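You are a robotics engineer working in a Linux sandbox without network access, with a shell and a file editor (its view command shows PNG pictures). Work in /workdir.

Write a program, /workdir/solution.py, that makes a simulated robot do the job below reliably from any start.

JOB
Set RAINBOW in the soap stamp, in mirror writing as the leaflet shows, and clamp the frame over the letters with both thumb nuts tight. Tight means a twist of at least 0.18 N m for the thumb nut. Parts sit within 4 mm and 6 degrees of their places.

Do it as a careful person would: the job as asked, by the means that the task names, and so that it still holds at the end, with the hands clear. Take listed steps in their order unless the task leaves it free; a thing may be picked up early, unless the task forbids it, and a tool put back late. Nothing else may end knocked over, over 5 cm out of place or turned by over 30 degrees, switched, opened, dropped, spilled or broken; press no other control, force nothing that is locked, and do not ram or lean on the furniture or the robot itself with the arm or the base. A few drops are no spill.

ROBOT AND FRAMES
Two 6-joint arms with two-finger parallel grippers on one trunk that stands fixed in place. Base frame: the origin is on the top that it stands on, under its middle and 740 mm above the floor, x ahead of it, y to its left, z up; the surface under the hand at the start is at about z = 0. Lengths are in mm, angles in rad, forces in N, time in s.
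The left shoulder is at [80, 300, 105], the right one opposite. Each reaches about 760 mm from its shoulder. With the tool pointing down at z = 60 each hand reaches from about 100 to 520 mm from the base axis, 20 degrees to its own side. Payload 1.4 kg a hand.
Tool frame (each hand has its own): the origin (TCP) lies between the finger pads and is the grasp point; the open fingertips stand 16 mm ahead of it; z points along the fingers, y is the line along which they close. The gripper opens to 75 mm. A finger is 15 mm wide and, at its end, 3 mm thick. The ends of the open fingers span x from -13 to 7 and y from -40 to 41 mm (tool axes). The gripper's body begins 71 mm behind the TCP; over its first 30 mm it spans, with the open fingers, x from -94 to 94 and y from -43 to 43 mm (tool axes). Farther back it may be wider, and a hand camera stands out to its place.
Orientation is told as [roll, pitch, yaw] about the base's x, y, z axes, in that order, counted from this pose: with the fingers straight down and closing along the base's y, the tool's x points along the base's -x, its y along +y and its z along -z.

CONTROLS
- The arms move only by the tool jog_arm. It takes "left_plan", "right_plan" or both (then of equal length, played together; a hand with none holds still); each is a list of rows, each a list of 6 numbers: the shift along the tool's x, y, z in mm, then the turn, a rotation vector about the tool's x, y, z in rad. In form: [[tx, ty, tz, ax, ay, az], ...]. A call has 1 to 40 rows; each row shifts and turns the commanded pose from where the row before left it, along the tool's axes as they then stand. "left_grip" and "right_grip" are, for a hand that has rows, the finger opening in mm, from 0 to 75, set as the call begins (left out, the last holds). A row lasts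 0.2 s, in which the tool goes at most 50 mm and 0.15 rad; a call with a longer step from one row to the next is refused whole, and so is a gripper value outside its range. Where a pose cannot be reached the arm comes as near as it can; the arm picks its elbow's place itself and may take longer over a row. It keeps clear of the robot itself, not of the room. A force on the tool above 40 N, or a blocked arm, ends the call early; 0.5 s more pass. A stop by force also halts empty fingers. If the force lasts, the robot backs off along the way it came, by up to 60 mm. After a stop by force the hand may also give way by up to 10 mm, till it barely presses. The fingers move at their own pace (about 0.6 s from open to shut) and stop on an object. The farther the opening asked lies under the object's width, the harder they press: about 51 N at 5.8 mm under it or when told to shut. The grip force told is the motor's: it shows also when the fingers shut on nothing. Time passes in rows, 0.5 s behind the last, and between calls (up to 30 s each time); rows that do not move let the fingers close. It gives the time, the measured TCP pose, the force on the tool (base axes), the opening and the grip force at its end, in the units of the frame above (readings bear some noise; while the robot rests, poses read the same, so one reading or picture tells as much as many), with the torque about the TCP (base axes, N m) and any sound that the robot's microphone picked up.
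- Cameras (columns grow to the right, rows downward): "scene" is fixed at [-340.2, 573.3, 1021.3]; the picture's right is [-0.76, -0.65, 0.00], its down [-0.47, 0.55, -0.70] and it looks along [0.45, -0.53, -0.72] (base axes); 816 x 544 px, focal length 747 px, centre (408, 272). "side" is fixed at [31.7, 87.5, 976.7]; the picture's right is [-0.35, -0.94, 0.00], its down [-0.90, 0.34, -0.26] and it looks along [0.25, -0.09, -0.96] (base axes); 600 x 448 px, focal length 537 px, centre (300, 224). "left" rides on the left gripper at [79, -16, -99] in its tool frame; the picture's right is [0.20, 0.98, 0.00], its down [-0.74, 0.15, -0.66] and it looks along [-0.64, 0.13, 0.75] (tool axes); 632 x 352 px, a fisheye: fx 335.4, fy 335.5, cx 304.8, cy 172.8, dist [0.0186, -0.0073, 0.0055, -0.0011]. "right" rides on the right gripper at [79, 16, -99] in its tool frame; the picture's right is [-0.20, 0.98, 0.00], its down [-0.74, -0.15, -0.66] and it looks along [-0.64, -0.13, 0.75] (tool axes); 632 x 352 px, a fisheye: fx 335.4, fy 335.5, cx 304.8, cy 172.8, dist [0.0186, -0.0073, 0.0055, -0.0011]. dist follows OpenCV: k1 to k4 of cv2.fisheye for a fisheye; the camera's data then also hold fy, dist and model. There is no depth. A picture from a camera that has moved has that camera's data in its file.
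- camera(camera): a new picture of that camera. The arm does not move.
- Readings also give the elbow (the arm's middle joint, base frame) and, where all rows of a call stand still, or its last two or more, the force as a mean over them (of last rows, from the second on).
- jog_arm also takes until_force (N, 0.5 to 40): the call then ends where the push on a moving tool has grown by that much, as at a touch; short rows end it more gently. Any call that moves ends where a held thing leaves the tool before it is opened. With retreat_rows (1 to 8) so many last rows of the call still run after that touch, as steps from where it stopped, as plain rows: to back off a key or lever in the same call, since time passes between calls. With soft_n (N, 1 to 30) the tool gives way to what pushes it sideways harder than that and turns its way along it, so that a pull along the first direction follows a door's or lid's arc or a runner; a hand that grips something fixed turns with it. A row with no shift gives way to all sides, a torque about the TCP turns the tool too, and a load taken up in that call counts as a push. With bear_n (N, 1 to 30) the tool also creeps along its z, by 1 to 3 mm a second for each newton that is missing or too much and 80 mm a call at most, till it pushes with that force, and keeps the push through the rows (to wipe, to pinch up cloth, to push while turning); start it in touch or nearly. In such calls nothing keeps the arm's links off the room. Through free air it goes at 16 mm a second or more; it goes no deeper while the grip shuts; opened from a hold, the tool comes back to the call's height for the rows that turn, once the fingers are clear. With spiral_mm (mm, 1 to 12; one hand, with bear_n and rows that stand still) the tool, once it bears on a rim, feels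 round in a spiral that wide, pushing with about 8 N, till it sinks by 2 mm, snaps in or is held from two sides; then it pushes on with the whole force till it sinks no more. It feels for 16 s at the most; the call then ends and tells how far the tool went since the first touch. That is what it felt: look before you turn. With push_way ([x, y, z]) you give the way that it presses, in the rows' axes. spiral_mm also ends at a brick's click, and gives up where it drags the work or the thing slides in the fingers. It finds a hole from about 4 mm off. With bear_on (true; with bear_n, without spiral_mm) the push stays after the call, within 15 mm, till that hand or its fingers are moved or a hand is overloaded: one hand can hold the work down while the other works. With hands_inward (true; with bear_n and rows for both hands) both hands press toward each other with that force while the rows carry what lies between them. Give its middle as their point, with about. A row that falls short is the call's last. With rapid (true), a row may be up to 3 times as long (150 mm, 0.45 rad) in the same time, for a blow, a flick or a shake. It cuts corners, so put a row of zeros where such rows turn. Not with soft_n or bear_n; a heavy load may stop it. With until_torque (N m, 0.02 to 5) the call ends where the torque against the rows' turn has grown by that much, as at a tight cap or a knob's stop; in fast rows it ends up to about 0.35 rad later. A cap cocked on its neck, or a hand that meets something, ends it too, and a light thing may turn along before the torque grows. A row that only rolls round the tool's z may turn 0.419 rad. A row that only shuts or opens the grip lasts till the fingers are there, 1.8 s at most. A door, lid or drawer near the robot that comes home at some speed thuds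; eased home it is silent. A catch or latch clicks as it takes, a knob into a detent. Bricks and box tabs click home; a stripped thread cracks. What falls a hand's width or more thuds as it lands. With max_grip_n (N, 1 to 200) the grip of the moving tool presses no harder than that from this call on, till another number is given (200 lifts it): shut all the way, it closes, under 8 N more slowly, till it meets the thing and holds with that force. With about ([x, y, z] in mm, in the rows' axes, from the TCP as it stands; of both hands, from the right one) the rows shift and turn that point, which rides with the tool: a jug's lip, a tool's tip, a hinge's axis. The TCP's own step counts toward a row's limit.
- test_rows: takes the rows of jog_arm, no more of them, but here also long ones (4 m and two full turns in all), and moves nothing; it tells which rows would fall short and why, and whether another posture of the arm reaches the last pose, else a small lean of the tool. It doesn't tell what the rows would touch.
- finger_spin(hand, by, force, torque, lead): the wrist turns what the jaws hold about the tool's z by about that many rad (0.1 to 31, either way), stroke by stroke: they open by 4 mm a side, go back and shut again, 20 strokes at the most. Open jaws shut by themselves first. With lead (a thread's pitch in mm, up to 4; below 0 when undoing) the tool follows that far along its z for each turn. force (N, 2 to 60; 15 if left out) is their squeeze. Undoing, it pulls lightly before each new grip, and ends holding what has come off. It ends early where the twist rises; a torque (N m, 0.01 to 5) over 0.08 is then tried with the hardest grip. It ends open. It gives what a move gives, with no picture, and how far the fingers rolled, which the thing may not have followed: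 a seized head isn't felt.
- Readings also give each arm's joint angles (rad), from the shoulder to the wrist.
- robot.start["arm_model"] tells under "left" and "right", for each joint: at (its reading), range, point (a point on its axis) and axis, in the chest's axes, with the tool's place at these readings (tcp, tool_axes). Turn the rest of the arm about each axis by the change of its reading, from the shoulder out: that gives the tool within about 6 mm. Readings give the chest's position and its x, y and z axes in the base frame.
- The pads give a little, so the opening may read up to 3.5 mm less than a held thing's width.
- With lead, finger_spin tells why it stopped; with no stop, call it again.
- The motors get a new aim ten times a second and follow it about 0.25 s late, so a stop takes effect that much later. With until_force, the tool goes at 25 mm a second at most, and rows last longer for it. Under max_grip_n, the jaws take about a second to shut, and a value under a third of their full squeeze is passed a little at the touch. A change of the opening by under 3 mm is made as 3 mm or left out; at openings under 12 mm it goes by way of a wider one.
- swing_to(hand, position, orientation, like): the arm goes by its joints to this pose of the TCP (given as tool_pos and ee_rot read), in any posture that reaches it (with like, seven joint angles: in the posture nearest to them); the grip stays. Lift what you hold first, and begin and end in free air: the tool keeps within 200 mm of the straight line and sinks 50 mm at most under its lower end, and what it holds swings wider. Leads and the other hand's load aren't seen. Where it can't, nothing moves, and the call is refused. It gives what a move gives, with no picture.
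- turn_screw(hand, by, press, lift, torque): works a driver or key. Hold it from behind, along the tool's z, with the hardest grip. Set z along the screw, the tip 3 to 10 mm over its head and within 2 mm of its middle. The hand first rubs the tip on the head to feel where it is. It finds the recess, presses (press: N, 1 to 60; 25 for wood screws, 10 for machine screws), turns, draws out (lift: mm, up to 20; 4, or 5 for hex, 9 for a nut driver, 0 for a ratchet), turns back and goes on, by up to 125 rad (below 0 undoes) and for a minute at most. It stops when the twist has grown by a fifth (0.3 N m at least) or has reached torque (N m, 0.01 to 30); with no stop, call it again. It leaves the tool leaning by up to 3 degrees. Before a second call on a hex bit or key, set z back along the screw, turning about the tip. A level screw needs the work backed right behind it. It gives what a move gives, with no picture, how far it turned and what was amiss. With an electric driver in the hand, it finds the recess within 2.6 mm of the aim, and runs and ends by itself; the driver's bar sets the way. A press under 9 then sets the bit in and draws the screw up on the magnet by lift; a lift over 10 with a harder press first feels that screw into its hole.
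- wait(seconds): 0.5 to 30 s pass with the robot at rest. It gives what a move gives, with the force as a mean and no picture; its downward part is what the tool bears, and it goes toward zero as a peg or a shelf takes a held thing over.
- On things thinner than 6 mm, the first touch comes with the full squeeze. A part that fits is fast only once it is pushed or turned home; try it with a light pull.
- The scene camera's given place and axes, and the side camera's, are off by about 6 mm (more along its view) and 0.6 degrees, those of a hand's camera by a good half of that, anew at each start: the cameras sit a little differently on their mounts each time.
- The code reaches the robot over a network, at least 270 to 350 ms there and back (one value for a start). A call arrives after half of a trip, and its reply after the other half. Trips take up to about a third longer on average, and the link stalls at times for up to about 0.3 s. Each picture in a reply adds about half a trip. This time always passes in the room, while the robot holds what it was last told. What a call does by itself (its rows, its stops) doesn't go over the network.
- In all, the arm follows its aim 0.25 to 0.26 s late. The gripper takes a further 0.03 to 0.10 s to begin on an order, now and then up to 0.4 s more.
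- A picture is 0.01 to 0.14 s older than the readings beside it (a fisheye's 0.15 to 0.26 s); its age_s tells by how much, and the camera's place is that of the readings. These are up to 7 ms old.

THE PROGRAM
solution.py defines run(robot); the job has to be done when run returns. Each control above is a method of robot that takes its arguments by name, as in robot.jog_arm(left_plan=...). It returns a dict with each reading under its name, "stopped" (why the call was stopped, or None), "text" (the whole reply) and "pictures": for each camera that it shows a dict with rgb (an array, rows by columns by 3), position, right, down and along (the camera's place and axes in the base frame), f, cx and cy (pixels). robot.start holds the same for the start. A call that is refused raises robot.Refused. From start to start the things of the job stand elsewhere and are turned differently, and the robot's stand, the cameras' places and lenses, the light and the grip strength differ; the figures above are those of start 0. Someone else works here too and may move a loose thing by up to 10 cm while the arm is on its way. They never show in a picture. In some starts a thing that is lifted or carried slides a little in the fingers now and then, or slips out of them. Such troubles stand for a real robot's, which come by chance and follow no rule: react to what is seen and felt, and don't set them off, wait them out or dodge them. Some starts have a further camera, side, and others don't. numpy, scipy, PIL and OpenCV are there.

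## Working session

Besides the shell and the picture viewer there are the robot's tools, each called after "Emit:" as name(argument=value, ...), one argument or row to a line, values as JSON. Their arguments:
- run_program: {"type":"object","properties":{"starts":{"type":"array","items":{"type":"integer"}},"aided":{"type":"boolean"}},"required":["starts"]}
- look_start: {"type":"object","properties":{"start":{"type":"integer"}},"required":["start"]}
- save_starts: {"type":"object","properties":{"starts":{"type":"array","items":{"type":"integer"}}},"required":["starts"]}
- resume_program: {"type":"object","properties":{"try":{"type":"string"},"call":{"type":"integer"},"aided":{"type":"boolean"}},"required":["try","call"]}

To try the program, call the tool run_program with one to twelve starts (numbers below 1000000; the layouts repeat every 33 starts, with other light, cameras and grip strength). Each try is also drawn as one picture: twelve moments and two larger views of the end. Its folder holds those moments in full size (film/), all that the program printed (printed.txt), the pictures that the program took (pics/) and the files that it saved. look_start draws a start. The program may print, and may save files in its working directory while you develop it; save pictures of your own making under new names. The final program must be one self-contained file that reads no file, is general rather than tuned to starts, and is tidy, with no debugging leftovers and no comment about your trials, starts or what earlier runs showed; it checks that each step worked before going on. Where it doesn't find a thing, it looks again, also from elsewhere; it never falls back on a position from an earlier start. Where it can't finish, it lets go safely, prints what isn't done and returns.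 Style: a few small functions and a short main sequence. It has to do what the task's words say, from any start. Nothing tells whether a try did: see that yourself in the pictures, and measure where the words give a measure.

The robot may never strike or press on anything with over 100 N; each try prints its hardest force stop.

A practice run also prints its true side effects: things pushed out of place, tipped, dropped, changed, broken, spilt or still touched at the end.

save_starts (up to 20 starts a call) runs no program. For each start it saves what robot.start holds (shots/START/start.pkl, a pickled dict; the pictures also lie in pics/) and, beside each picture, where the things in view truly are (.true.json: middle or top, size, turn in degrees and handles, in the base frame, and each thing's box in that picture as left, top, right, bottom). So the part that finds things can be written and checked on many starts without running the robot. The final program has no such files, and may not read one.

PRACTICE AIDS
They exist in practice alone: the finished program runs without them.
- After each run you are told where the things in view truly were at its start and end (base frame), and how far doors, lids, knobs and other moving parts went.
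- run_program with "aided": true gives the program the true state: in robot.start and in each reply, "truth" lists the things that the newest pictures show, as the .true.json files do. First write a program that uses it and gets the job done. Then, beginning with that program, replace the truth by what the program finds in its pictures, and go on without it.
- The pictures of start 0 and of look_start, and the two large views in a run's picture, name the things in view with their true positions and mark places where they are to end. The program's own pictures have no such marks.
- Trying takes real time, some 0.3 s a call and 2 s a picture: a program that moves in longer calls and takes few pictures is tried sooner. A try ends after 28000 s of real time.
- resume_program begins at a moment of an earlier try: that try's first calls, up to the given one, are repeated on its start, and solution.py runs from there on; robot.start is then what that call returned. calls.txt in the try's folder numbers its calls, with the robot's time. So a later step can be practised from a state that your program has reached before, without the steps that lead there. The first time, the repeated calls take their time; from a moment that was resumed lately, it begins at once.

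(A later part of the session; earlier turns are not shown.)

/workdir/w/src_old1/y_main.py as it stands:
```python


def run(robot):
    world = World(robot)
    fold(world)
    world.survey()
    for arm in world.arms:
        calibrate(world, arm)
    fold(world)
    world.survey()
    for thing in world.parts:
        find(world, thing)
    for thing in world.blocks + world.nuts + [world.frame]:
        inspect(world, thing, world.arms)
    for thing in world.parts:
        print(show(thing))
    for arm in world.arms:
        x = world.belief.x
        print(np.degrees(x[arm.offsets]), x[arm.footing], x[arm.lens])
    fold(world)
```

```bash
cd /workdir; ls; wc -l src/*.py; cat src/h_skill.py
```

```text
pics
runs
shots
solution.py
src
start0
w
   85 src/a_geo.py
  122 src/b_shape.py
  247 src/c_view.py
  183 src/d_arm.py
  182 src/e_world.py
  131 src/f_plan.py
   99 src/g_grasp.py
  254 src/h_skill.py
   22 src/y_main.py
   98 src/z_debug.py
 1423 total


# ---------------------------------------------------------------- picking and placing

def rested(shape, place):
    """The resting pose on the top that is nearest to a pose."""
    ups = shape.rests[:, 2, :3] @ place[:3, :3].T
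    up = ups[ups[:, 2].argmax()]
    place = nudge(place, np.r_[0, 0, 0, unit(np.cross(up, Z)) * np.arccos(min(up[2], 1))], shape)
    return pose(-Z * carry(place, shape.corners)[:, 2].min()) @ place


def holding(arm):
    return arm.held and abs(arm.opening + 1 - grasps(arm.held.shape)[1][arm.held.grasp]) < 4.5


def pick(world, thing, arm, grasp):
    """Looks at a thing from close by, grips it and lifts it. For a flat thing the fingertips go down to the top."""
    tools, widths, _ = grasps(thing.shape)
    before = thing.pose()
    travel(world, arm, arm.raised(before @ tools[grasp] @ pose(-55 * Z), 0), widths[grasp] + SLACK)
    if thing not in world.look(arm, thing).seen or not alike(before, thing.pose(), 7, 0.25):
        raise Trouble(f"{thing.name} is not where it was")
    hold = thing.pose() @ tools[grasp]
    flat = thing.shape in (FRAME, NUT)
    arm.glide(hold @ pose(-12 * Z), pose(3 * Z) @ hold)
    arm.settle(pose(1.5 * Z) @ hold)
    if flat:
        arm.glide(pose(-4.5 * Z) @ hold, step=2)
    note("grip", thing.name, untwist(inv(hold) @ arm.tool()), arm.reply[arm.side + "_contact_force"])
    arm.grip(0, 40)
    tips = flat * carry(arm.tool(), fingers(widths[grasp]).corners)[:, 2].min()
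    miss = untwist(inv(hold) @ pose(-tips * Z) @ arm.tool())[:3] * (1, 0, 1)
    thing.put(pose(-miss) @ inv(tools[grasp]), IN_HAND * (0.8, 0.5, 0.5 if flat else 2, 0.5, 0.5, 0.5), arm)
    arm.held, thing.grasp = thing, grasp
    if not holding(arm):
        raise Trouble(f"the fingers missed {thing.name}")
    arm.follow(rise(arm, arm.q, arm.tool()[2, 3] + 45))


def check_hold(world, arm, *others):
    """Measures how the held thing sits in the fingers, along with other things."""
    for _ in range(3):
        if not holding(arm):
            break
        if arm.held in world.look(arm, arm.held, *others).seen:
            note("hold", arm.held.name, arm.opening, untwist(arm.held.local() @ grasps(arm.held.shape)[0][arm.held.grasp]))
            return
        world.belief.loosen(arm.held.part, 4 * IN_HAND)
    raise Trouble(f"{arm.held.name} is not in the fingers as it should be")


def tool_for(arm, place):
    """The tool's pose that brings the held thing to a pose."""
    return place @ inv(arm.held.local())


def release(arm):
    """Opens the fingers and lifts the hand off."""
    thing, arm.held = arm.held, None
    thing.put(thing.pose(), thing.sigma)
    thing.sure, thing.worth = False, 0
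    arm.grip(grasps(thing.shape)[1][thing.grasp] + SLACK)
    arm.follow(rise(arm, arm.q, arm.tool()[2, 3] + 50))


def set_down(world, arm, place):
    """Stands the held thing on the top."""
    thing = arm.held
    travel(world, arm, arm.raised(tool_for(arm, place), 35))
    check_hold(world, arm)
    arm.glide(tool_for(arm, pose(-2.5 * Z) @ place))
    release(arm)
    thing.put(rested(thing.shape, thing.pose()), STANDING)
    thing.sure = True
    world.look(arm, thing)


def let_go(world):
    """Frees the hands: what they still hold is set down on the open top."""
    for arm in world.arms:
        if holding(arm):
            try:
                set_down(world, arm, parking(world, arm))
            except Trouble as trouble:
                print(trouble)
        if arm.held:
            release(arm)


# ---------------------------------------------------------------- fitting the parts

TWIST = 0.3

def guide(world, arm, slot, edge):
    """A function for the tool's poses that hold a thing off its slot: along the stamp, across it, up, and tilted
    about the line `edge` mm to one side of its middle. That side goes down; it is the one the arm manages better."""
    def at(along, across, up, tilt, side=None):
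        side = side or lower
        change = pose(slot[:3, 3] + (along, side * (across + edge), up), -side * tilt * DEG * X)
        return tool_for(arm, world.stamp.pose() @ change @ pose(-slot[:3, 3] - side * edge * Y) @ slot)

    lower = max((1, -1), key=lambda side: arm.leeway(arm.solve(at(0, 0, 20, 15, side))))
    return at


def height_over(world, thing, slot):
    return (inv(world.stamp.pose() @ slot) @ thing.pose())[2, 3]


def set_letter(world, arm, slot):
    """Puts the held block in the pocket like a book on a shelf: one end of its foot first, that end against
    the wall, upright, and then along the row up to its neighbour."""
    at = guide(world, arm, slot, 0)
    for _ in range(3):
        travel(world, arm, arm.raised(at(-10, -3.5, 42, 12), 0))
        check_hold(world, arm, world.stamp)
        arm.glide(at(-8, -3.5, 15, 12))
        check_hold(world, arm, world.stamp)
        arm.settle(at(-5, -3.5, 12, 12))
        arm.glide(at(-1.5, -3.5, 10, 12), at(-1.5, -3.5, 2, 12), at(3, -3.5, 2, 12), at(-2, -3.5, 2, 12), step=1.5)
        note("down", untwist(inv(world.stamp.pose() @ slot) @ arm.held.pose()), arm.reply[arm.side + "_contact_force"])
        arm.glide(at(-1.5, 6, 1, 12), at(-1.5, 4, -4, 0), at(-1.5, 0, -4, 0), at(4, 0, -3, 0), step=1.5)
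        note("pressed", untwist(inv(world.stamp.pose() @ slot) @ arm.held.pose()), arm.reply[arm.side + "_contact_force"])
        if height_over(world, arm.held, slot) < 1.2:
            return release(arm)
    raise Trouble(f"{arm.held.name} does not go into the pocket")


def set_frame(world, arm, slot):
    """Hooks one rail of the held frame behind the letters, swings it level over them and works it down the studs."""
    at = guide(world, arm, slot, 10.85)
    for _ in range(3):
        travel(world, arm, arm.raised(at(1.3, 3.5, 50, 18), 0))
        check_hold(world, arm, world.stamp)
        arm.glide(at(1.3, 3.5, 29, 18))
        check_hold(world, arm, world.stamp)
        arm.settle(at(1.3, 3.5, 28, 18))
        arm.glide(at(1.3, 3.5, 19.5, 18), at(1.3, -1.5, 19.5, 18), at(1.3, -1.5, 19.5, 0), at(0, 0, 18, 0), step=1.2)
        note("hooked", untwist(inv(world.stamp.pose() @ slot) @ arm.held.pose()))
        check_hold(world, arm, world.stamp)
        arm.glide(at(0, 0, 11, 0), step=1.2)
        note("studs", untwist(inv(world.stamp.pose() @ slot) @ arm.held.pose()))
        arm.glide(*[at(r * np.cos(a), r * np.sin(a), 11, 0) for r, a in zip(np.linspace(2.5, 0, 20), np.arange(20))], step=2)
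        note("shaken", untwist(inv(world.stamp.pose() @ slot) @ arm.held.pose()))
        arm.glide(at(0, 0, -5, 0), step=2)
        note("pressed", untwist(inv(world.stamp.pose() @ slot) @ arm.held.pose()), arm.reply[arm.side + "_contact_force"])
        if height_over(world, arm.held, slot) < 3:
            return release(arm)
    raise Trouble("the frame does not go over the letters and studs")


def set_nut(world, arm, slot):
    """Rests the held nut on its stud, a little off its hole, and circles inward until it drops on."""
    def at(up, radius=0, angle=0):
        return tool_for(arm, world.stamp.pose() @ slot @ pose(up * Z)) @ pose((radius * np.sin(angle), radius * np.cos(angle), 0))

    for radius in (5.5, -6.5, 7.5):
        travel(world, arm, arm.raised(at(34), 0))
        check_hold(world, arm, world.stamp, world.frame)
        arm.glide(at(11))
        check_hold(world, arm, world.stamp, world.frame)
        arm.settle(at(7, radius))
        arm.glide(at(-3, radius), step=1.2)
        top = height_over(world, arm.held, slot)
        note("on stud", top, truth(world, arm, 'nut', 'body'))
        arm.glide(*[at(top - 4.5, radius * (1 - i / 40), i * 0.6) for i in range(41)], at(top - 7), step=2)
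        note("dropped", height_over(world, arm.held, slot), truth(world, arm, 'nut', 'body'))
        if height_over(world, arm.held, slot) < top - 2:
            return release(arm)
    raise Trouble(f"{arm.held.name} does not go onto its stud")


def stroke(world, arm, nut):
    """The joint path of the longest clockwise turn that a hand's fingers can make round a nut on its stud."""
    stud = pose((np.sign(nut.local()[0, 3]) * STUD, 0, STUD_TOP + 10), np.outer(np.arange(0, 360, 5) * DEG, Z))
    q = arm.solve(world.stamp.pose() @ stud @ DOWN)
    q = q[q[:, 5].argsort()]
    runs = ndimage.label((arm.leeway(q) > 0.02) & (clearance(world, arm, q, 40, skip=[nut, world.frame]) > 1))[0]
    return q[(runs > 0) & (runs == np.bincount(runs, runs > 0).argmax())]


def turn_once(world, arm, nut):
    """One stroke on a nut. Tells how far it turned before it withstood the twist, or None if it did not."""
    path = stroke(world, arm, nut)
    if arm.adrift or norm((arm.tool() - arm.tool(path[0]))[:3, 3]) > 8:
        travel(world, arm, arm.raised(arm.tool(path[0]), 35), 40)
        world.look(arm, world.stamp, world.frame)
        path = stroke(world, arm, nut)
        arm.glide(arm.tool(path[0]))
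    else:
        arm.follow(path[path[:, 5] < arm.q[5]][::-1])
    arm.settle(arm.tool(path[0]))
    arm.grip(0, 42)
    if abs(arm.opening - 24.5) > 2:
        arm.grip(40)
        raise Trouble(f"{nut.name} is not on its stud")
    note("grip", arm.opening, truth(world, arm, 'nut'))
    try:
        arm.follow(path, until_torque=TWIST)
    except Trouble as trouble:
        note("stop", trouble, arm.reply[arm.side + "_ft_torque"])
    turned, stopped = arm.q[5] - path[0, 5], arm.adrift
    arm.grip(40)
    note("turned", round(turned, 2), stopped, truth(world, arm, 'nut', 'body'))
    return turned, stopped


def tighten(world, nut):
    arm = max(world.arms, key=lambda arm: len(stroke(world, arm, nut)))
    total = 0
    for _ in range(30):
        turned, stopped = turn_once(world, arm, nut)
        total += turned
        if stopped and turned < 0.6:
            break
    return total


def in_place(world, thing, slot, arm):
    """Looks whether a thing lies flat in its slot; if not, it counts as loose again."""
    thing.put(slot, SEATS[thing.shape.kind][0], world.stamp)
    thing.sure = True
    seen = thing in world.look(arm, thing, world.stamp).seen or inspect(world, thing, world.arms)
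    note("after", seen, untwist(inv(slot) @ thing.local()))
    if seen and np.all(abs(untwist(inv(slot) @ thing.local())) < SEATS[thing.shape.kind][1]):
        return True
    thing.put(thing.pose(), LOOSE * (0.1, 0.1, 2, 2, 2, 0.4))
    thing.sure = seen
    return False


def mount(world, thing, slots, fit, steepest=35 * DEG):
    """Brings a thing to one of its poses in the stamp and checks it there; whatever goes wrong, it begins anew."""
    for attempt in range(8):
        try:
            find(world, thing)
            if alike(thing.pose(), rested(thing.shape, thing.pose()), 4, 0.13):
                thing.put(rested(thing.shape, thing.pose()), STANDING)
            arm, grasp, place, direct = plan(world, thing, world.stamp.pose() @ slots, steepest)
            slot = inv(world.stamp.pose()) @ place
            pick(world, thing, arm, grasp)
            if not direct:
                set_down(world, arm, place)
                continue
            fit(world, arm, slot)
            if in_place(world, thing, slot, arm):
                return
        except Trouble as trouble:
            print(trouble)
            note("trouble", trouble)
            thing.grudge = RANDOM.uniform(0, attempt / 2, (2, len(grasps(thing.shape)[0])))
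            let_go(world)
    raise Trouble(f"{thing.name} could not be put in its place")
```

```bash
cd /workdir; cat src/y_main.py src/z_debug.py; cat src/d_arm.py
```

```text
def letter_slots(block):
    """A block's poses in the stamp: seen from above, the word runs from right to left."""
    widths = [width for _, width in LETTERS.values()]
    i = list(LETTERS).index(block.name)
    slot = pose((POCKET / 2 - sum(widths[:i]) - widths[i] / 2, 0, FLOOR))
    return np.array([slot] if block.name in STROKES else [slot, slot @ HALF_TURN])


def run(robot):
    world = World(robot)
    for arm in world.arms:
        sweep(world, arm)
    for block in world.blocks:
        mount(world, block, letter_slots(block), set_letter)
    mount(world, world.frame, pose(23 * Z, [0 * Z, np.pi * Z]), set_frame)
    for nut, x in zip(world.nuts, (STUD, -STUD)):
        mount(world, nut, pose((x, 0, 37), np.outer(np.arange(0, 360, 20) * DEG, Z)), set_nut, 3 * DEG)
    for nut in world.nuts * 3:
        note('tighten', nut.name, tighten(world, nut))
    fold(world)


# ---------------------------------------------------------------- debug
import os, pickle, time
DBG = dict(n=0, calls=0, marks=[], out='.', txt=[])
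import builtins
def dprint(*a):
    with open('dbg.txt', 'a') as f: builtins.print(*a, file=f)
np.set_printoptions(linewidth=200, suppress=True, precision=2)
def _dots(im, px, c, s, r=14):
    for p in px:
        if np.abs(p).max() < 3000: cv2.circle(im, (int(((p[0]+.5)*s-.5)*16), int(((p[1]+.5)*s-.5)*16)), r, c, -1, cv2.LINE_AA, 4)
def _img(view, s):
    im = view.rgb[..., ::-1]; im = 255 * (im / 255) ** .7
    return cv2.resize(im.astype(np.uint8), None, fx=s, fy=s, interpolation=cv2.INTER_CUBIC)
def _save(im, tag):
    os.makedirs(DBG['out'] + '/dbg', exist_ok=True); cv2.imwrite(f"{DBG['out']}/dbg/{DBG['n']:03d}_{tag}.jpg", im); DBG['n'] += 1
def show(t):
    M = t.pose(); return f"{t.name}:{t.middle().round(1)} yaw {np.degrees(np.arctan2(M[1,0],M[0,0])):.1f} tilt {np.degrees(np.arccos(M[2,2].clip(-1,1))):.1f}"
def note(kind, *a, **k):
    if kind == 'track':
        view, thing, place, points, least = a; ok = not (k['fit'] < .3 or k['support'] < least or k['surprise'] > 30)
        DBG['marks'].append((view, view.project(carry(place, points)), ok))
        DBG['txt'].append(f"{thing.name}{'' if ok else '!!'} {k['fit']:.2f}m{merit(view, thing.shape, place[None])[0]:.2f}/{k['share']:.2f}/{k['support']:.2f}/{k['surprise']:.0f}")
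    elif kind == 'letter':
        DBG['txt'].append(f"[{k['upright']:+.2f}]"); DBG.setdefault('letters', []).append((a[1].name, a[0].sample(a[0].project(carry(a[2] @ (HALF_TURN if k['upright'] < 0 else np.eye(4)), grid(np.arange(-10, 10.1, .25), np.arange(12, -12.1, -.25), [TALL])))).reshape(81, 97, 3).swapaxes(0, 1), k['upright']))
    elif kind == 'look':
        view, world, arm, wanted, seen = a; im = _img(view, 2)
        for v, px, ok in DBG['marks']:
            if v is view: _dots(im, px, (0, 255, 0) if ok else (0, 0, 255), 2)
        dprint(f"#{DBG['n']} c{DBG.get('calls')} look {arm.side[0]} {arm.tool()[:3,3].round()} {[t.name for t in wanted]}:", ' '.join(DBG['txt']).replace('0.', '.').replace('1.00', '1'))
        DBG.setdefault('views', []).append((DBG['calls'], arm.side, arm.aim.copy(), arm.opening))
        _save(im, arm.side); DBG['marks'] = []; DBG['txt'] = []
    elif kind == 'lead':
        if a[2] > .38: DBG['txt'].append(f"?{a[0].name}{a[1][:2,3].round().astype(int).tolist()}{'' if a[1][2,2]>.9 else 'L'}{a[2]:.2f}".replace(', ', ','))
    elif kind == 'chart':
        w = a[0]; im = np.stack([128 + w.room * 3, 128 + w.votes * 60, 255 * (w.room > 0)], -1).clip(0, 255).astype(np.uint8)
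        im = cv2.resize(im, None, fx=3, fy=3, interpolation=0)
        for t in w.standing(): _dots(im, (carry(t.pose(), t.shape.outline[:, 0])[:, 1::-1] - w.spots[0, 0, 1::-1]) / 4, (0, 0, 0), 3, 14)
        _save(im[::-1, ::-1], 'chart')
    else: dprint(kind, *a, *(f'{n}={v}' for n, v in k.items()))
np.set_printoptions(legacy='1.25')
class Tap:
    def __init__(s, robot): s.r = robot; s.start = robot.start; s.Refused = robot.Refused; s.log = [('start', {}, s.slim(robot.start))]; DBG['calls'] = 0
    def slim(s, r):
        r = dict(r)
        if r.get('pictures'): r['pictures'] = {c: dict(p, rgb=cv2.imencode('.png', p['rgb'])[1]) for c, p in r['pictures'].items()}
        return r
    def __getattr__(s, name):
        def call(**k):
            try: r = getattr(s.r, name)(**k)
            except s.Refused as e: print('REFUSED', name, e); s.log.append((name, k, str(e))); raise
            s.log.append((name, k, s.slim(r))); DBG['calls'] += 1
            if r.get('stopped') or 'short' in r['text'] or name == 'finger_spin' or 'sound' in r['text'] or 'heard' in r['text'].lower(): dprint(f"   c{DBG['calls']} {name}:", r.get('stopped'), '|', ' '.join(l for l in r['text'].split('\n') if not l.startswith(('left', 'right', 'chest', 'time')))[:400])
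            return r
        return call
_run = run
def run(robot):
    tap = Tap(robot); t = time.process_time()
    if 'resume' in DBG: tap.now = tap.start; tap.start = DBG['resume'][3]; DBG['calls'] = DBG['resume'][1]; tap.log = [('start', {}, tap.start)] * (DBG['calls'] + 1)
    try: _run(tap)
    finally:
        pickle.dump(tap.log, open('log.pkl', 'wb')); pickle.dump(DBG.get('letters'), open('letters.pkl', 'wb')); pickle.dump(DBG.get('views'), open('views.pkl', 'wb')); pickle.dump(DBG.get('plays'), open('plays.pkl', 'wb')); pickle.dump((DBG.get('states'), DBG.get('mounts')), open('states.pkl', 'wb')); print('cpu', round(time.process_time() - t))
def get_state(w):
    nm = lambda h: None if h is None else getattr(h, 'side', None) or h.name
    th = lambda t: {k: (nm(v) if k == 'holder' else v) for k, v in vars(t).items() if k not in ('shape', 'belief', 'sigma')}
    return pickle.loads(pickle.dumps(dict(x=w.belief.x, cov=w.belief.cov.astype(float), things=[th(t) for t in w.things], jaws=[th(a.jaws) for a in w.arms],
        arms=[{k: (nm(v) if k == 'held' else v) for k, v in vars(a).items() if k not in ('robot', 'belief', 'jaws', 'reply')} for a in w.arms])))
def set_state(w, s):
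    s = pickle.loads(pickle.dumps(s)); by = {None: None, **{t.name: t for t in w.things}, **{a.side: a for a in w.arms}}
    w.belief.x, w.belief.cov = s['x'], s['cov']
    for t, d in zip(w.things + [a.jaws for a in w.arms], s['things'] + s['jaws']): vars(t).update(d); t.holder = by[d['holder']]
    for a, d in zip(w.arms, s['arms']): vars(a).update(d); a.held = by[d['held']]
    if 'votes' in s: w.votes, w.room = s['votes'].astype(float), s['room'].astype(float)
_look, _mount = World.look, mount
def look(w, arm, *wanted):
    DBG.setdefault('states', []).append((DBG['n'], DBG['calls'], arm.side, [t.name for t in wanted], get_state(w)))
    return _look(w, arm, *wanted)
World.look = look
def mount(w, thing, *a, **k):
    if 'resume' in DBG:
        if thing.name != DBG['resume'][0]: return
        set_state(w, DBG.pop('resume')[2])
    dprint('==== mount', thing.name, 'at call', DBG['calls'])
    DBG.setdefault('mounts', {})[thing.name] = DBG['calls'], dict(get_state(w), votes=w.votes.astype('f2'), room=w.room.astype('f2'))
    return _mount(w, thing, *a, **k)
_sweep = sweep
def sweep(*a):
    if 'resume' not in DBG: _sweep(*a)
def truth(world, arm, *names):
    r = world.robot.camera(camera='scene')
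    return ' | '.join(f"{t['name'][:5]} {[int(c) for c in t['centre']]} yaw {t['yaw']} t{t['tilt']}" for t in r.get('truth', []) if any(n in t['name'] for n in names) and norm(t['centre'] - arm.tool()[:3, 3]) < 130)
_play = Arm.play
def play(a, aims, **k):
    q0, aim0 = a.q, a.aim
    try: _play(a, aims, **k)
    finally: DBG.setdefault('plays', []).append((DBG['calls'], a.side, q0, aim0, np.array(aims), a.q, a.reply[a.side + '_contact_force'], k, a.reply['time_s']))
Arm.play = play


# ---------------------------------------------------------------- belief and arms

class Trouble(Exception):
    """A step did not work out."""


class Belief:
    """One Gaussian over all that is not known exactly (a Kalman filter), in parts of six numbers."""

    def __init__(self):
        self.x, self.cov = np.zeros(0), np.zeros((0, 0))

    def add(self, sigma, mean=0):
        self.x, self.cov = np.pad(self.x, (0, 6)), np.pad(self.cov, (0, 6))
        part = slice(len(self.x) - 6, len(self.x))
        self.reset(part, sigma)
        self.x[part] = mean
        return part

    def reset(self, part, sigma, keep=0.0):
        self.x[part] *= keep
        self.cov[part] *= keep
        self.cov[:, part] *= keep
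        self.cov[part, part] += (1 - keep ** 2) * np.diag(np.square(sigma))

    def loosen(self, part, sigma):
        self.cov[part, part] += np.diag(np.square(sigma))

    def linearise(self, place, x):
        places = place(x + np.eye(len(x) + 1, len(x)) * 1e-4)
        return places[-1], untwist(inv(places[-1]) @ places[:-1]).T * 1e4

    def weigh(self, x, rate, firmness, pull):
        """The state and covariance after a measurement with these normal equations, linearised at x,
        and how surprising it is."""
        spread = rate @ self.cov @ rate.T
        mix = inv(np.eye(6) + firmness @ spread)
        push, gain = mix @ (pull + firmness @ rate @ (x - self.x)), self.cov @ rate.T
        cov = self.cov - gain @ mix @ firmness @ gain.T
        return self.x + gain @ push, (cov + cov.T) / 2, push @ spread @ push


FRICTION = np.array([9, 19, 18, 19, 20, 16]) * 1e-3    # how far each joint trails its aim
BACKLASH = np.array([3.5, 1.7, 0, 2.6, 2.6, 1.7]) * 1e-3
SAG = np.array([0, 2, 1, 0, 0, 0]) * 1e-3
JITTER = np.array([1.3, 1.3, 1.3, 2, 2, 2]) * 1e-3


class Arm:
    """Moves an arm by its true pose: the readings, corrected by errors that the belief learns from pictures."""

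    def __init__(self, robot, side, belief):
        self.robot, self.side, self.belief = robot, side, belief
        self.sign = 1 if side == "right" else -1
        self.mirror = np.array([self.sign, 1, 1, 1, self.sign, self.sign])
        self.base = pose((60, -300 * self.sign, 105))
        self.offsets = belief.add(np.array([0.5, 0.7, 0.9, 3, 2.5, 3.5]) * DEG, np.array([0, 0.4, 0.3, 0, 0, 0]) * DEG)
        self.footing = belief.add([1.5, 2, 2.5, 0.008, 0.01, 0.004], [-2, 0, 4, 0, -DEG, 0])
        self.lens = belief.add([2.5, 2.5, 4.5, 0.005, 0.005, 0.005])
        self.jitter = belief.add(JITTER)
        self.aim, self.adrift, self.held, self.casts = None, True, None, []
        self.read(robot.start)
        self.first, self.mount = self.q, inv(self.base @ forward(self.q)) @ camera_pose(robot.start["pictures"][side])

    def read(self, reply):
        self.reply, self.opening = reply, reply[self.side + "_opening"]
        turned = Rotation.from_euler("xyz", reply[self.side + "_ee_rot"]).as_rotvec()
        self.locate(pose(reply[self.side + "_tool_pos"], turned) @ DOWN)

    def locate(self, reading):
        q = inverse(inv(self.base) @ reading)
        self.aim = q if self.aim is None else self.aim
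        self.q = q - BACKLASH * np.tanh((self.aim - q) / 0.006)

    def origin(self, x):
        """The arm's own frame. Whatever the joints' offsets, the tool starts near where it is read."""
        read, shifted = (forward(self.first + offsets)[..., :3, 3] for offsets in (0, x[..., self.offsets]))
        return self.base @ pose(read) @ twist(x[..., self.footing]) @ pose(-shifted)

    def tool(self, q=None, x=None):
        q, x = self.q if q is None else q, self.belief.x if x is None else x
        return self.origin(x) @ forward(q + x[..., self.offsets] + x[..., self.jitter])

    def pose(self, x=None):
        return self.tool(x=x)

    def solve(self, places):
        x = self.belief.x
        return inverse(inv(self.origin(x)) @ places) - x[self.offsets] - x[self.jitter]

    def leeway(self, q):
        """How far joint angles stay within their limits, with room for the aim to lead them."""
        return np.minimum(q - LOW, HIGH - q).min(-1) - 0.05

    def raised(self, places, heights):
        """Joint angles for poses lifted straight up; the tool leans outward where the wrist needs that."""
        places = pose(np.multiply.outer(heights, Z)) @ places
        for _ in range(10):
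            q = self.solve(places)
            over = np.maximum(q[..., 3] - HIGH[3] + 0.05, 0)[..., None]
            if over.max() < 0.005:
                break
            lean = np.stack([np.sin(q[..., 0]), -np.cos(q[..., 0]), 0 * q[..., 0]], -1) * np.minimum(over * 0.4, 0.15)
            places = pose(places[..., :3, 3], lean) @ pose(-places[..., :3, 3]) @ places
        return q

    def rows(self, aims):
        """Rows for jog_arm that lead through these joint aims. Each makes up for the rounding of the one before."""
        aims = np.vstack([self.aim, aims])
        counts = np.ceil(abs(np.diff(aims, axis=0)) @ (0.55, 0.55, 0.5, 0.3, 0.25, 0.1) / 0.045
                         + 1e-6).clip(np.ceil(abs(np.diff(aims, axis=0)).sum(1) / 0.145))
        places = forward(np.vstack([aims[:1]] + [np.linspace(a, b, int(n) + 1)[1:] for a, b, n in zip(aims, aims[1:], counts)]))
        rows, sent = [], places[0]
        for place in places[1:]:
            rows.append([round(float(value), 1 if i < 3 else 4) for i, value in enumerate(untwist(inv(sent) @ place))])
            sent = sent @ twist(np.array(rows[-1]))
        self.aim = inverse(sent)
        return rows

    def play(self, aims, rest=2, grip=None, **options):
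        aims = np.clip(aims, LOW + 0.003, HIGH - 0.003)
        rows = self.rows(aims) + [[0] * 6] * rest
        if grip is not None:
            options[self.side + "_grip"] = float(np.clip(grip, 0, 75))
        for i in range(0, len(rows), 40):
            reply = self.robot.jog_arm(**{self.side + "_plan": rows[i:i + 40]}, **options)
            if reply["stopped"] or "short by" in reply["text"]:
                self.resume(reply)
                raise Trouble(f"the {self.side} arm was stopped: {reply['stopped'] or 'out of reach'}")
        self.read(reply)

    def resume(self, reply):
        """Takes up a reply after which the arm's aim is known only roughly."""
        self.aim, self.adrift = None, True
        self.read(reply)

    def realign(self):
        """In free air: sets the aim to a known value again."""
        q, s = np.clip(self.q, LOW + 0.03, HIGH - 0.03), self.sign
        place = self.base @ forward(q)
        reply = self.robot.swing_to(hand=self.side, position=place[:3, 3].tolist(),
                                    orientation=Rotation.from_matrix((place @ DOWN)[:3, :3]).as_euler("xyz").tolist(),
                                    like=[s * q[0], q[1], 0, q[2], q[3], np.pi / 2 + s * q[4], s * q[5]])
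        self.aim, self.adrift = q, False
        self.read(reply)

    def follow(self, path, **options):
        """Leads the joints along a path, with each aim ahead of it by the joint's friction."""
        lead, aims, band = self.aim + SAG - self.q, [], FRICTION + BACKLASH
        for before, q in zip(np.vstack([self.q, path]), path):
            lead = np.clip(lead + 15 * (q - before), -band, band)
            aims.append(q + lead - SAG)
        self.play(aims, **options)

    def glide(self, *places, step=4, **options):
        """Moves the tool in straight lines through the poses, about step mm a row."""
        ways = [between(a, b, 1 + int(norm(untwist(inv(a) @ b) * (1, 1, 1, 60, 60, 60)) / step))
                for a, b in zip((self.tool(), *places), places)]
        self.follow(self.raised(np.vstack(ways), 0), **options)

    def settle(self, place):
        """In free air: corrects each joint's aim, by way of its friction, until the tool rests at a pose."""
        goal, band = self.raised(place, 0), FRICTION + BACKLASH
        for _ in range(4):
            miss, lead = goal - self.q, self.aim + SAG - self.q
            if alike(self.tool(), self.tool(goal), 0.8, 0.008):
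                break
            lead = np.sign(miss) * np.maximum(np.sign(miss) * lead, 0.9 * band)
            self.play([np.where(abs(miss) > 0.0015, self.q + 0.8 * miss + lead - SAG, self.aim)])

    def grip(self, opening, force=200):
        """Sets the fingers; the arm stops pressing on anything."""
        self.follow([self.q], rest=9, grip=opening, max_grip_n=force)

    def view(self):
        picture = self.robot.camera(camera=self.side)["pictures"][self.side]
        self.locate(camera_pose(picture) @ inv(self.mount))
        self.belief.reset(self.jitter, JITTER, keep=0.6)
        self.casts.append(np.median(hue(np.float32(picture["rgb"][:120])), axis=(0, 1)))
        q = self.q
        return View(picture, lambda x: self.tool(q, x) @ self.mount @ twist(x[..., self.lens]), np.median(self.casts, axis=0))
```

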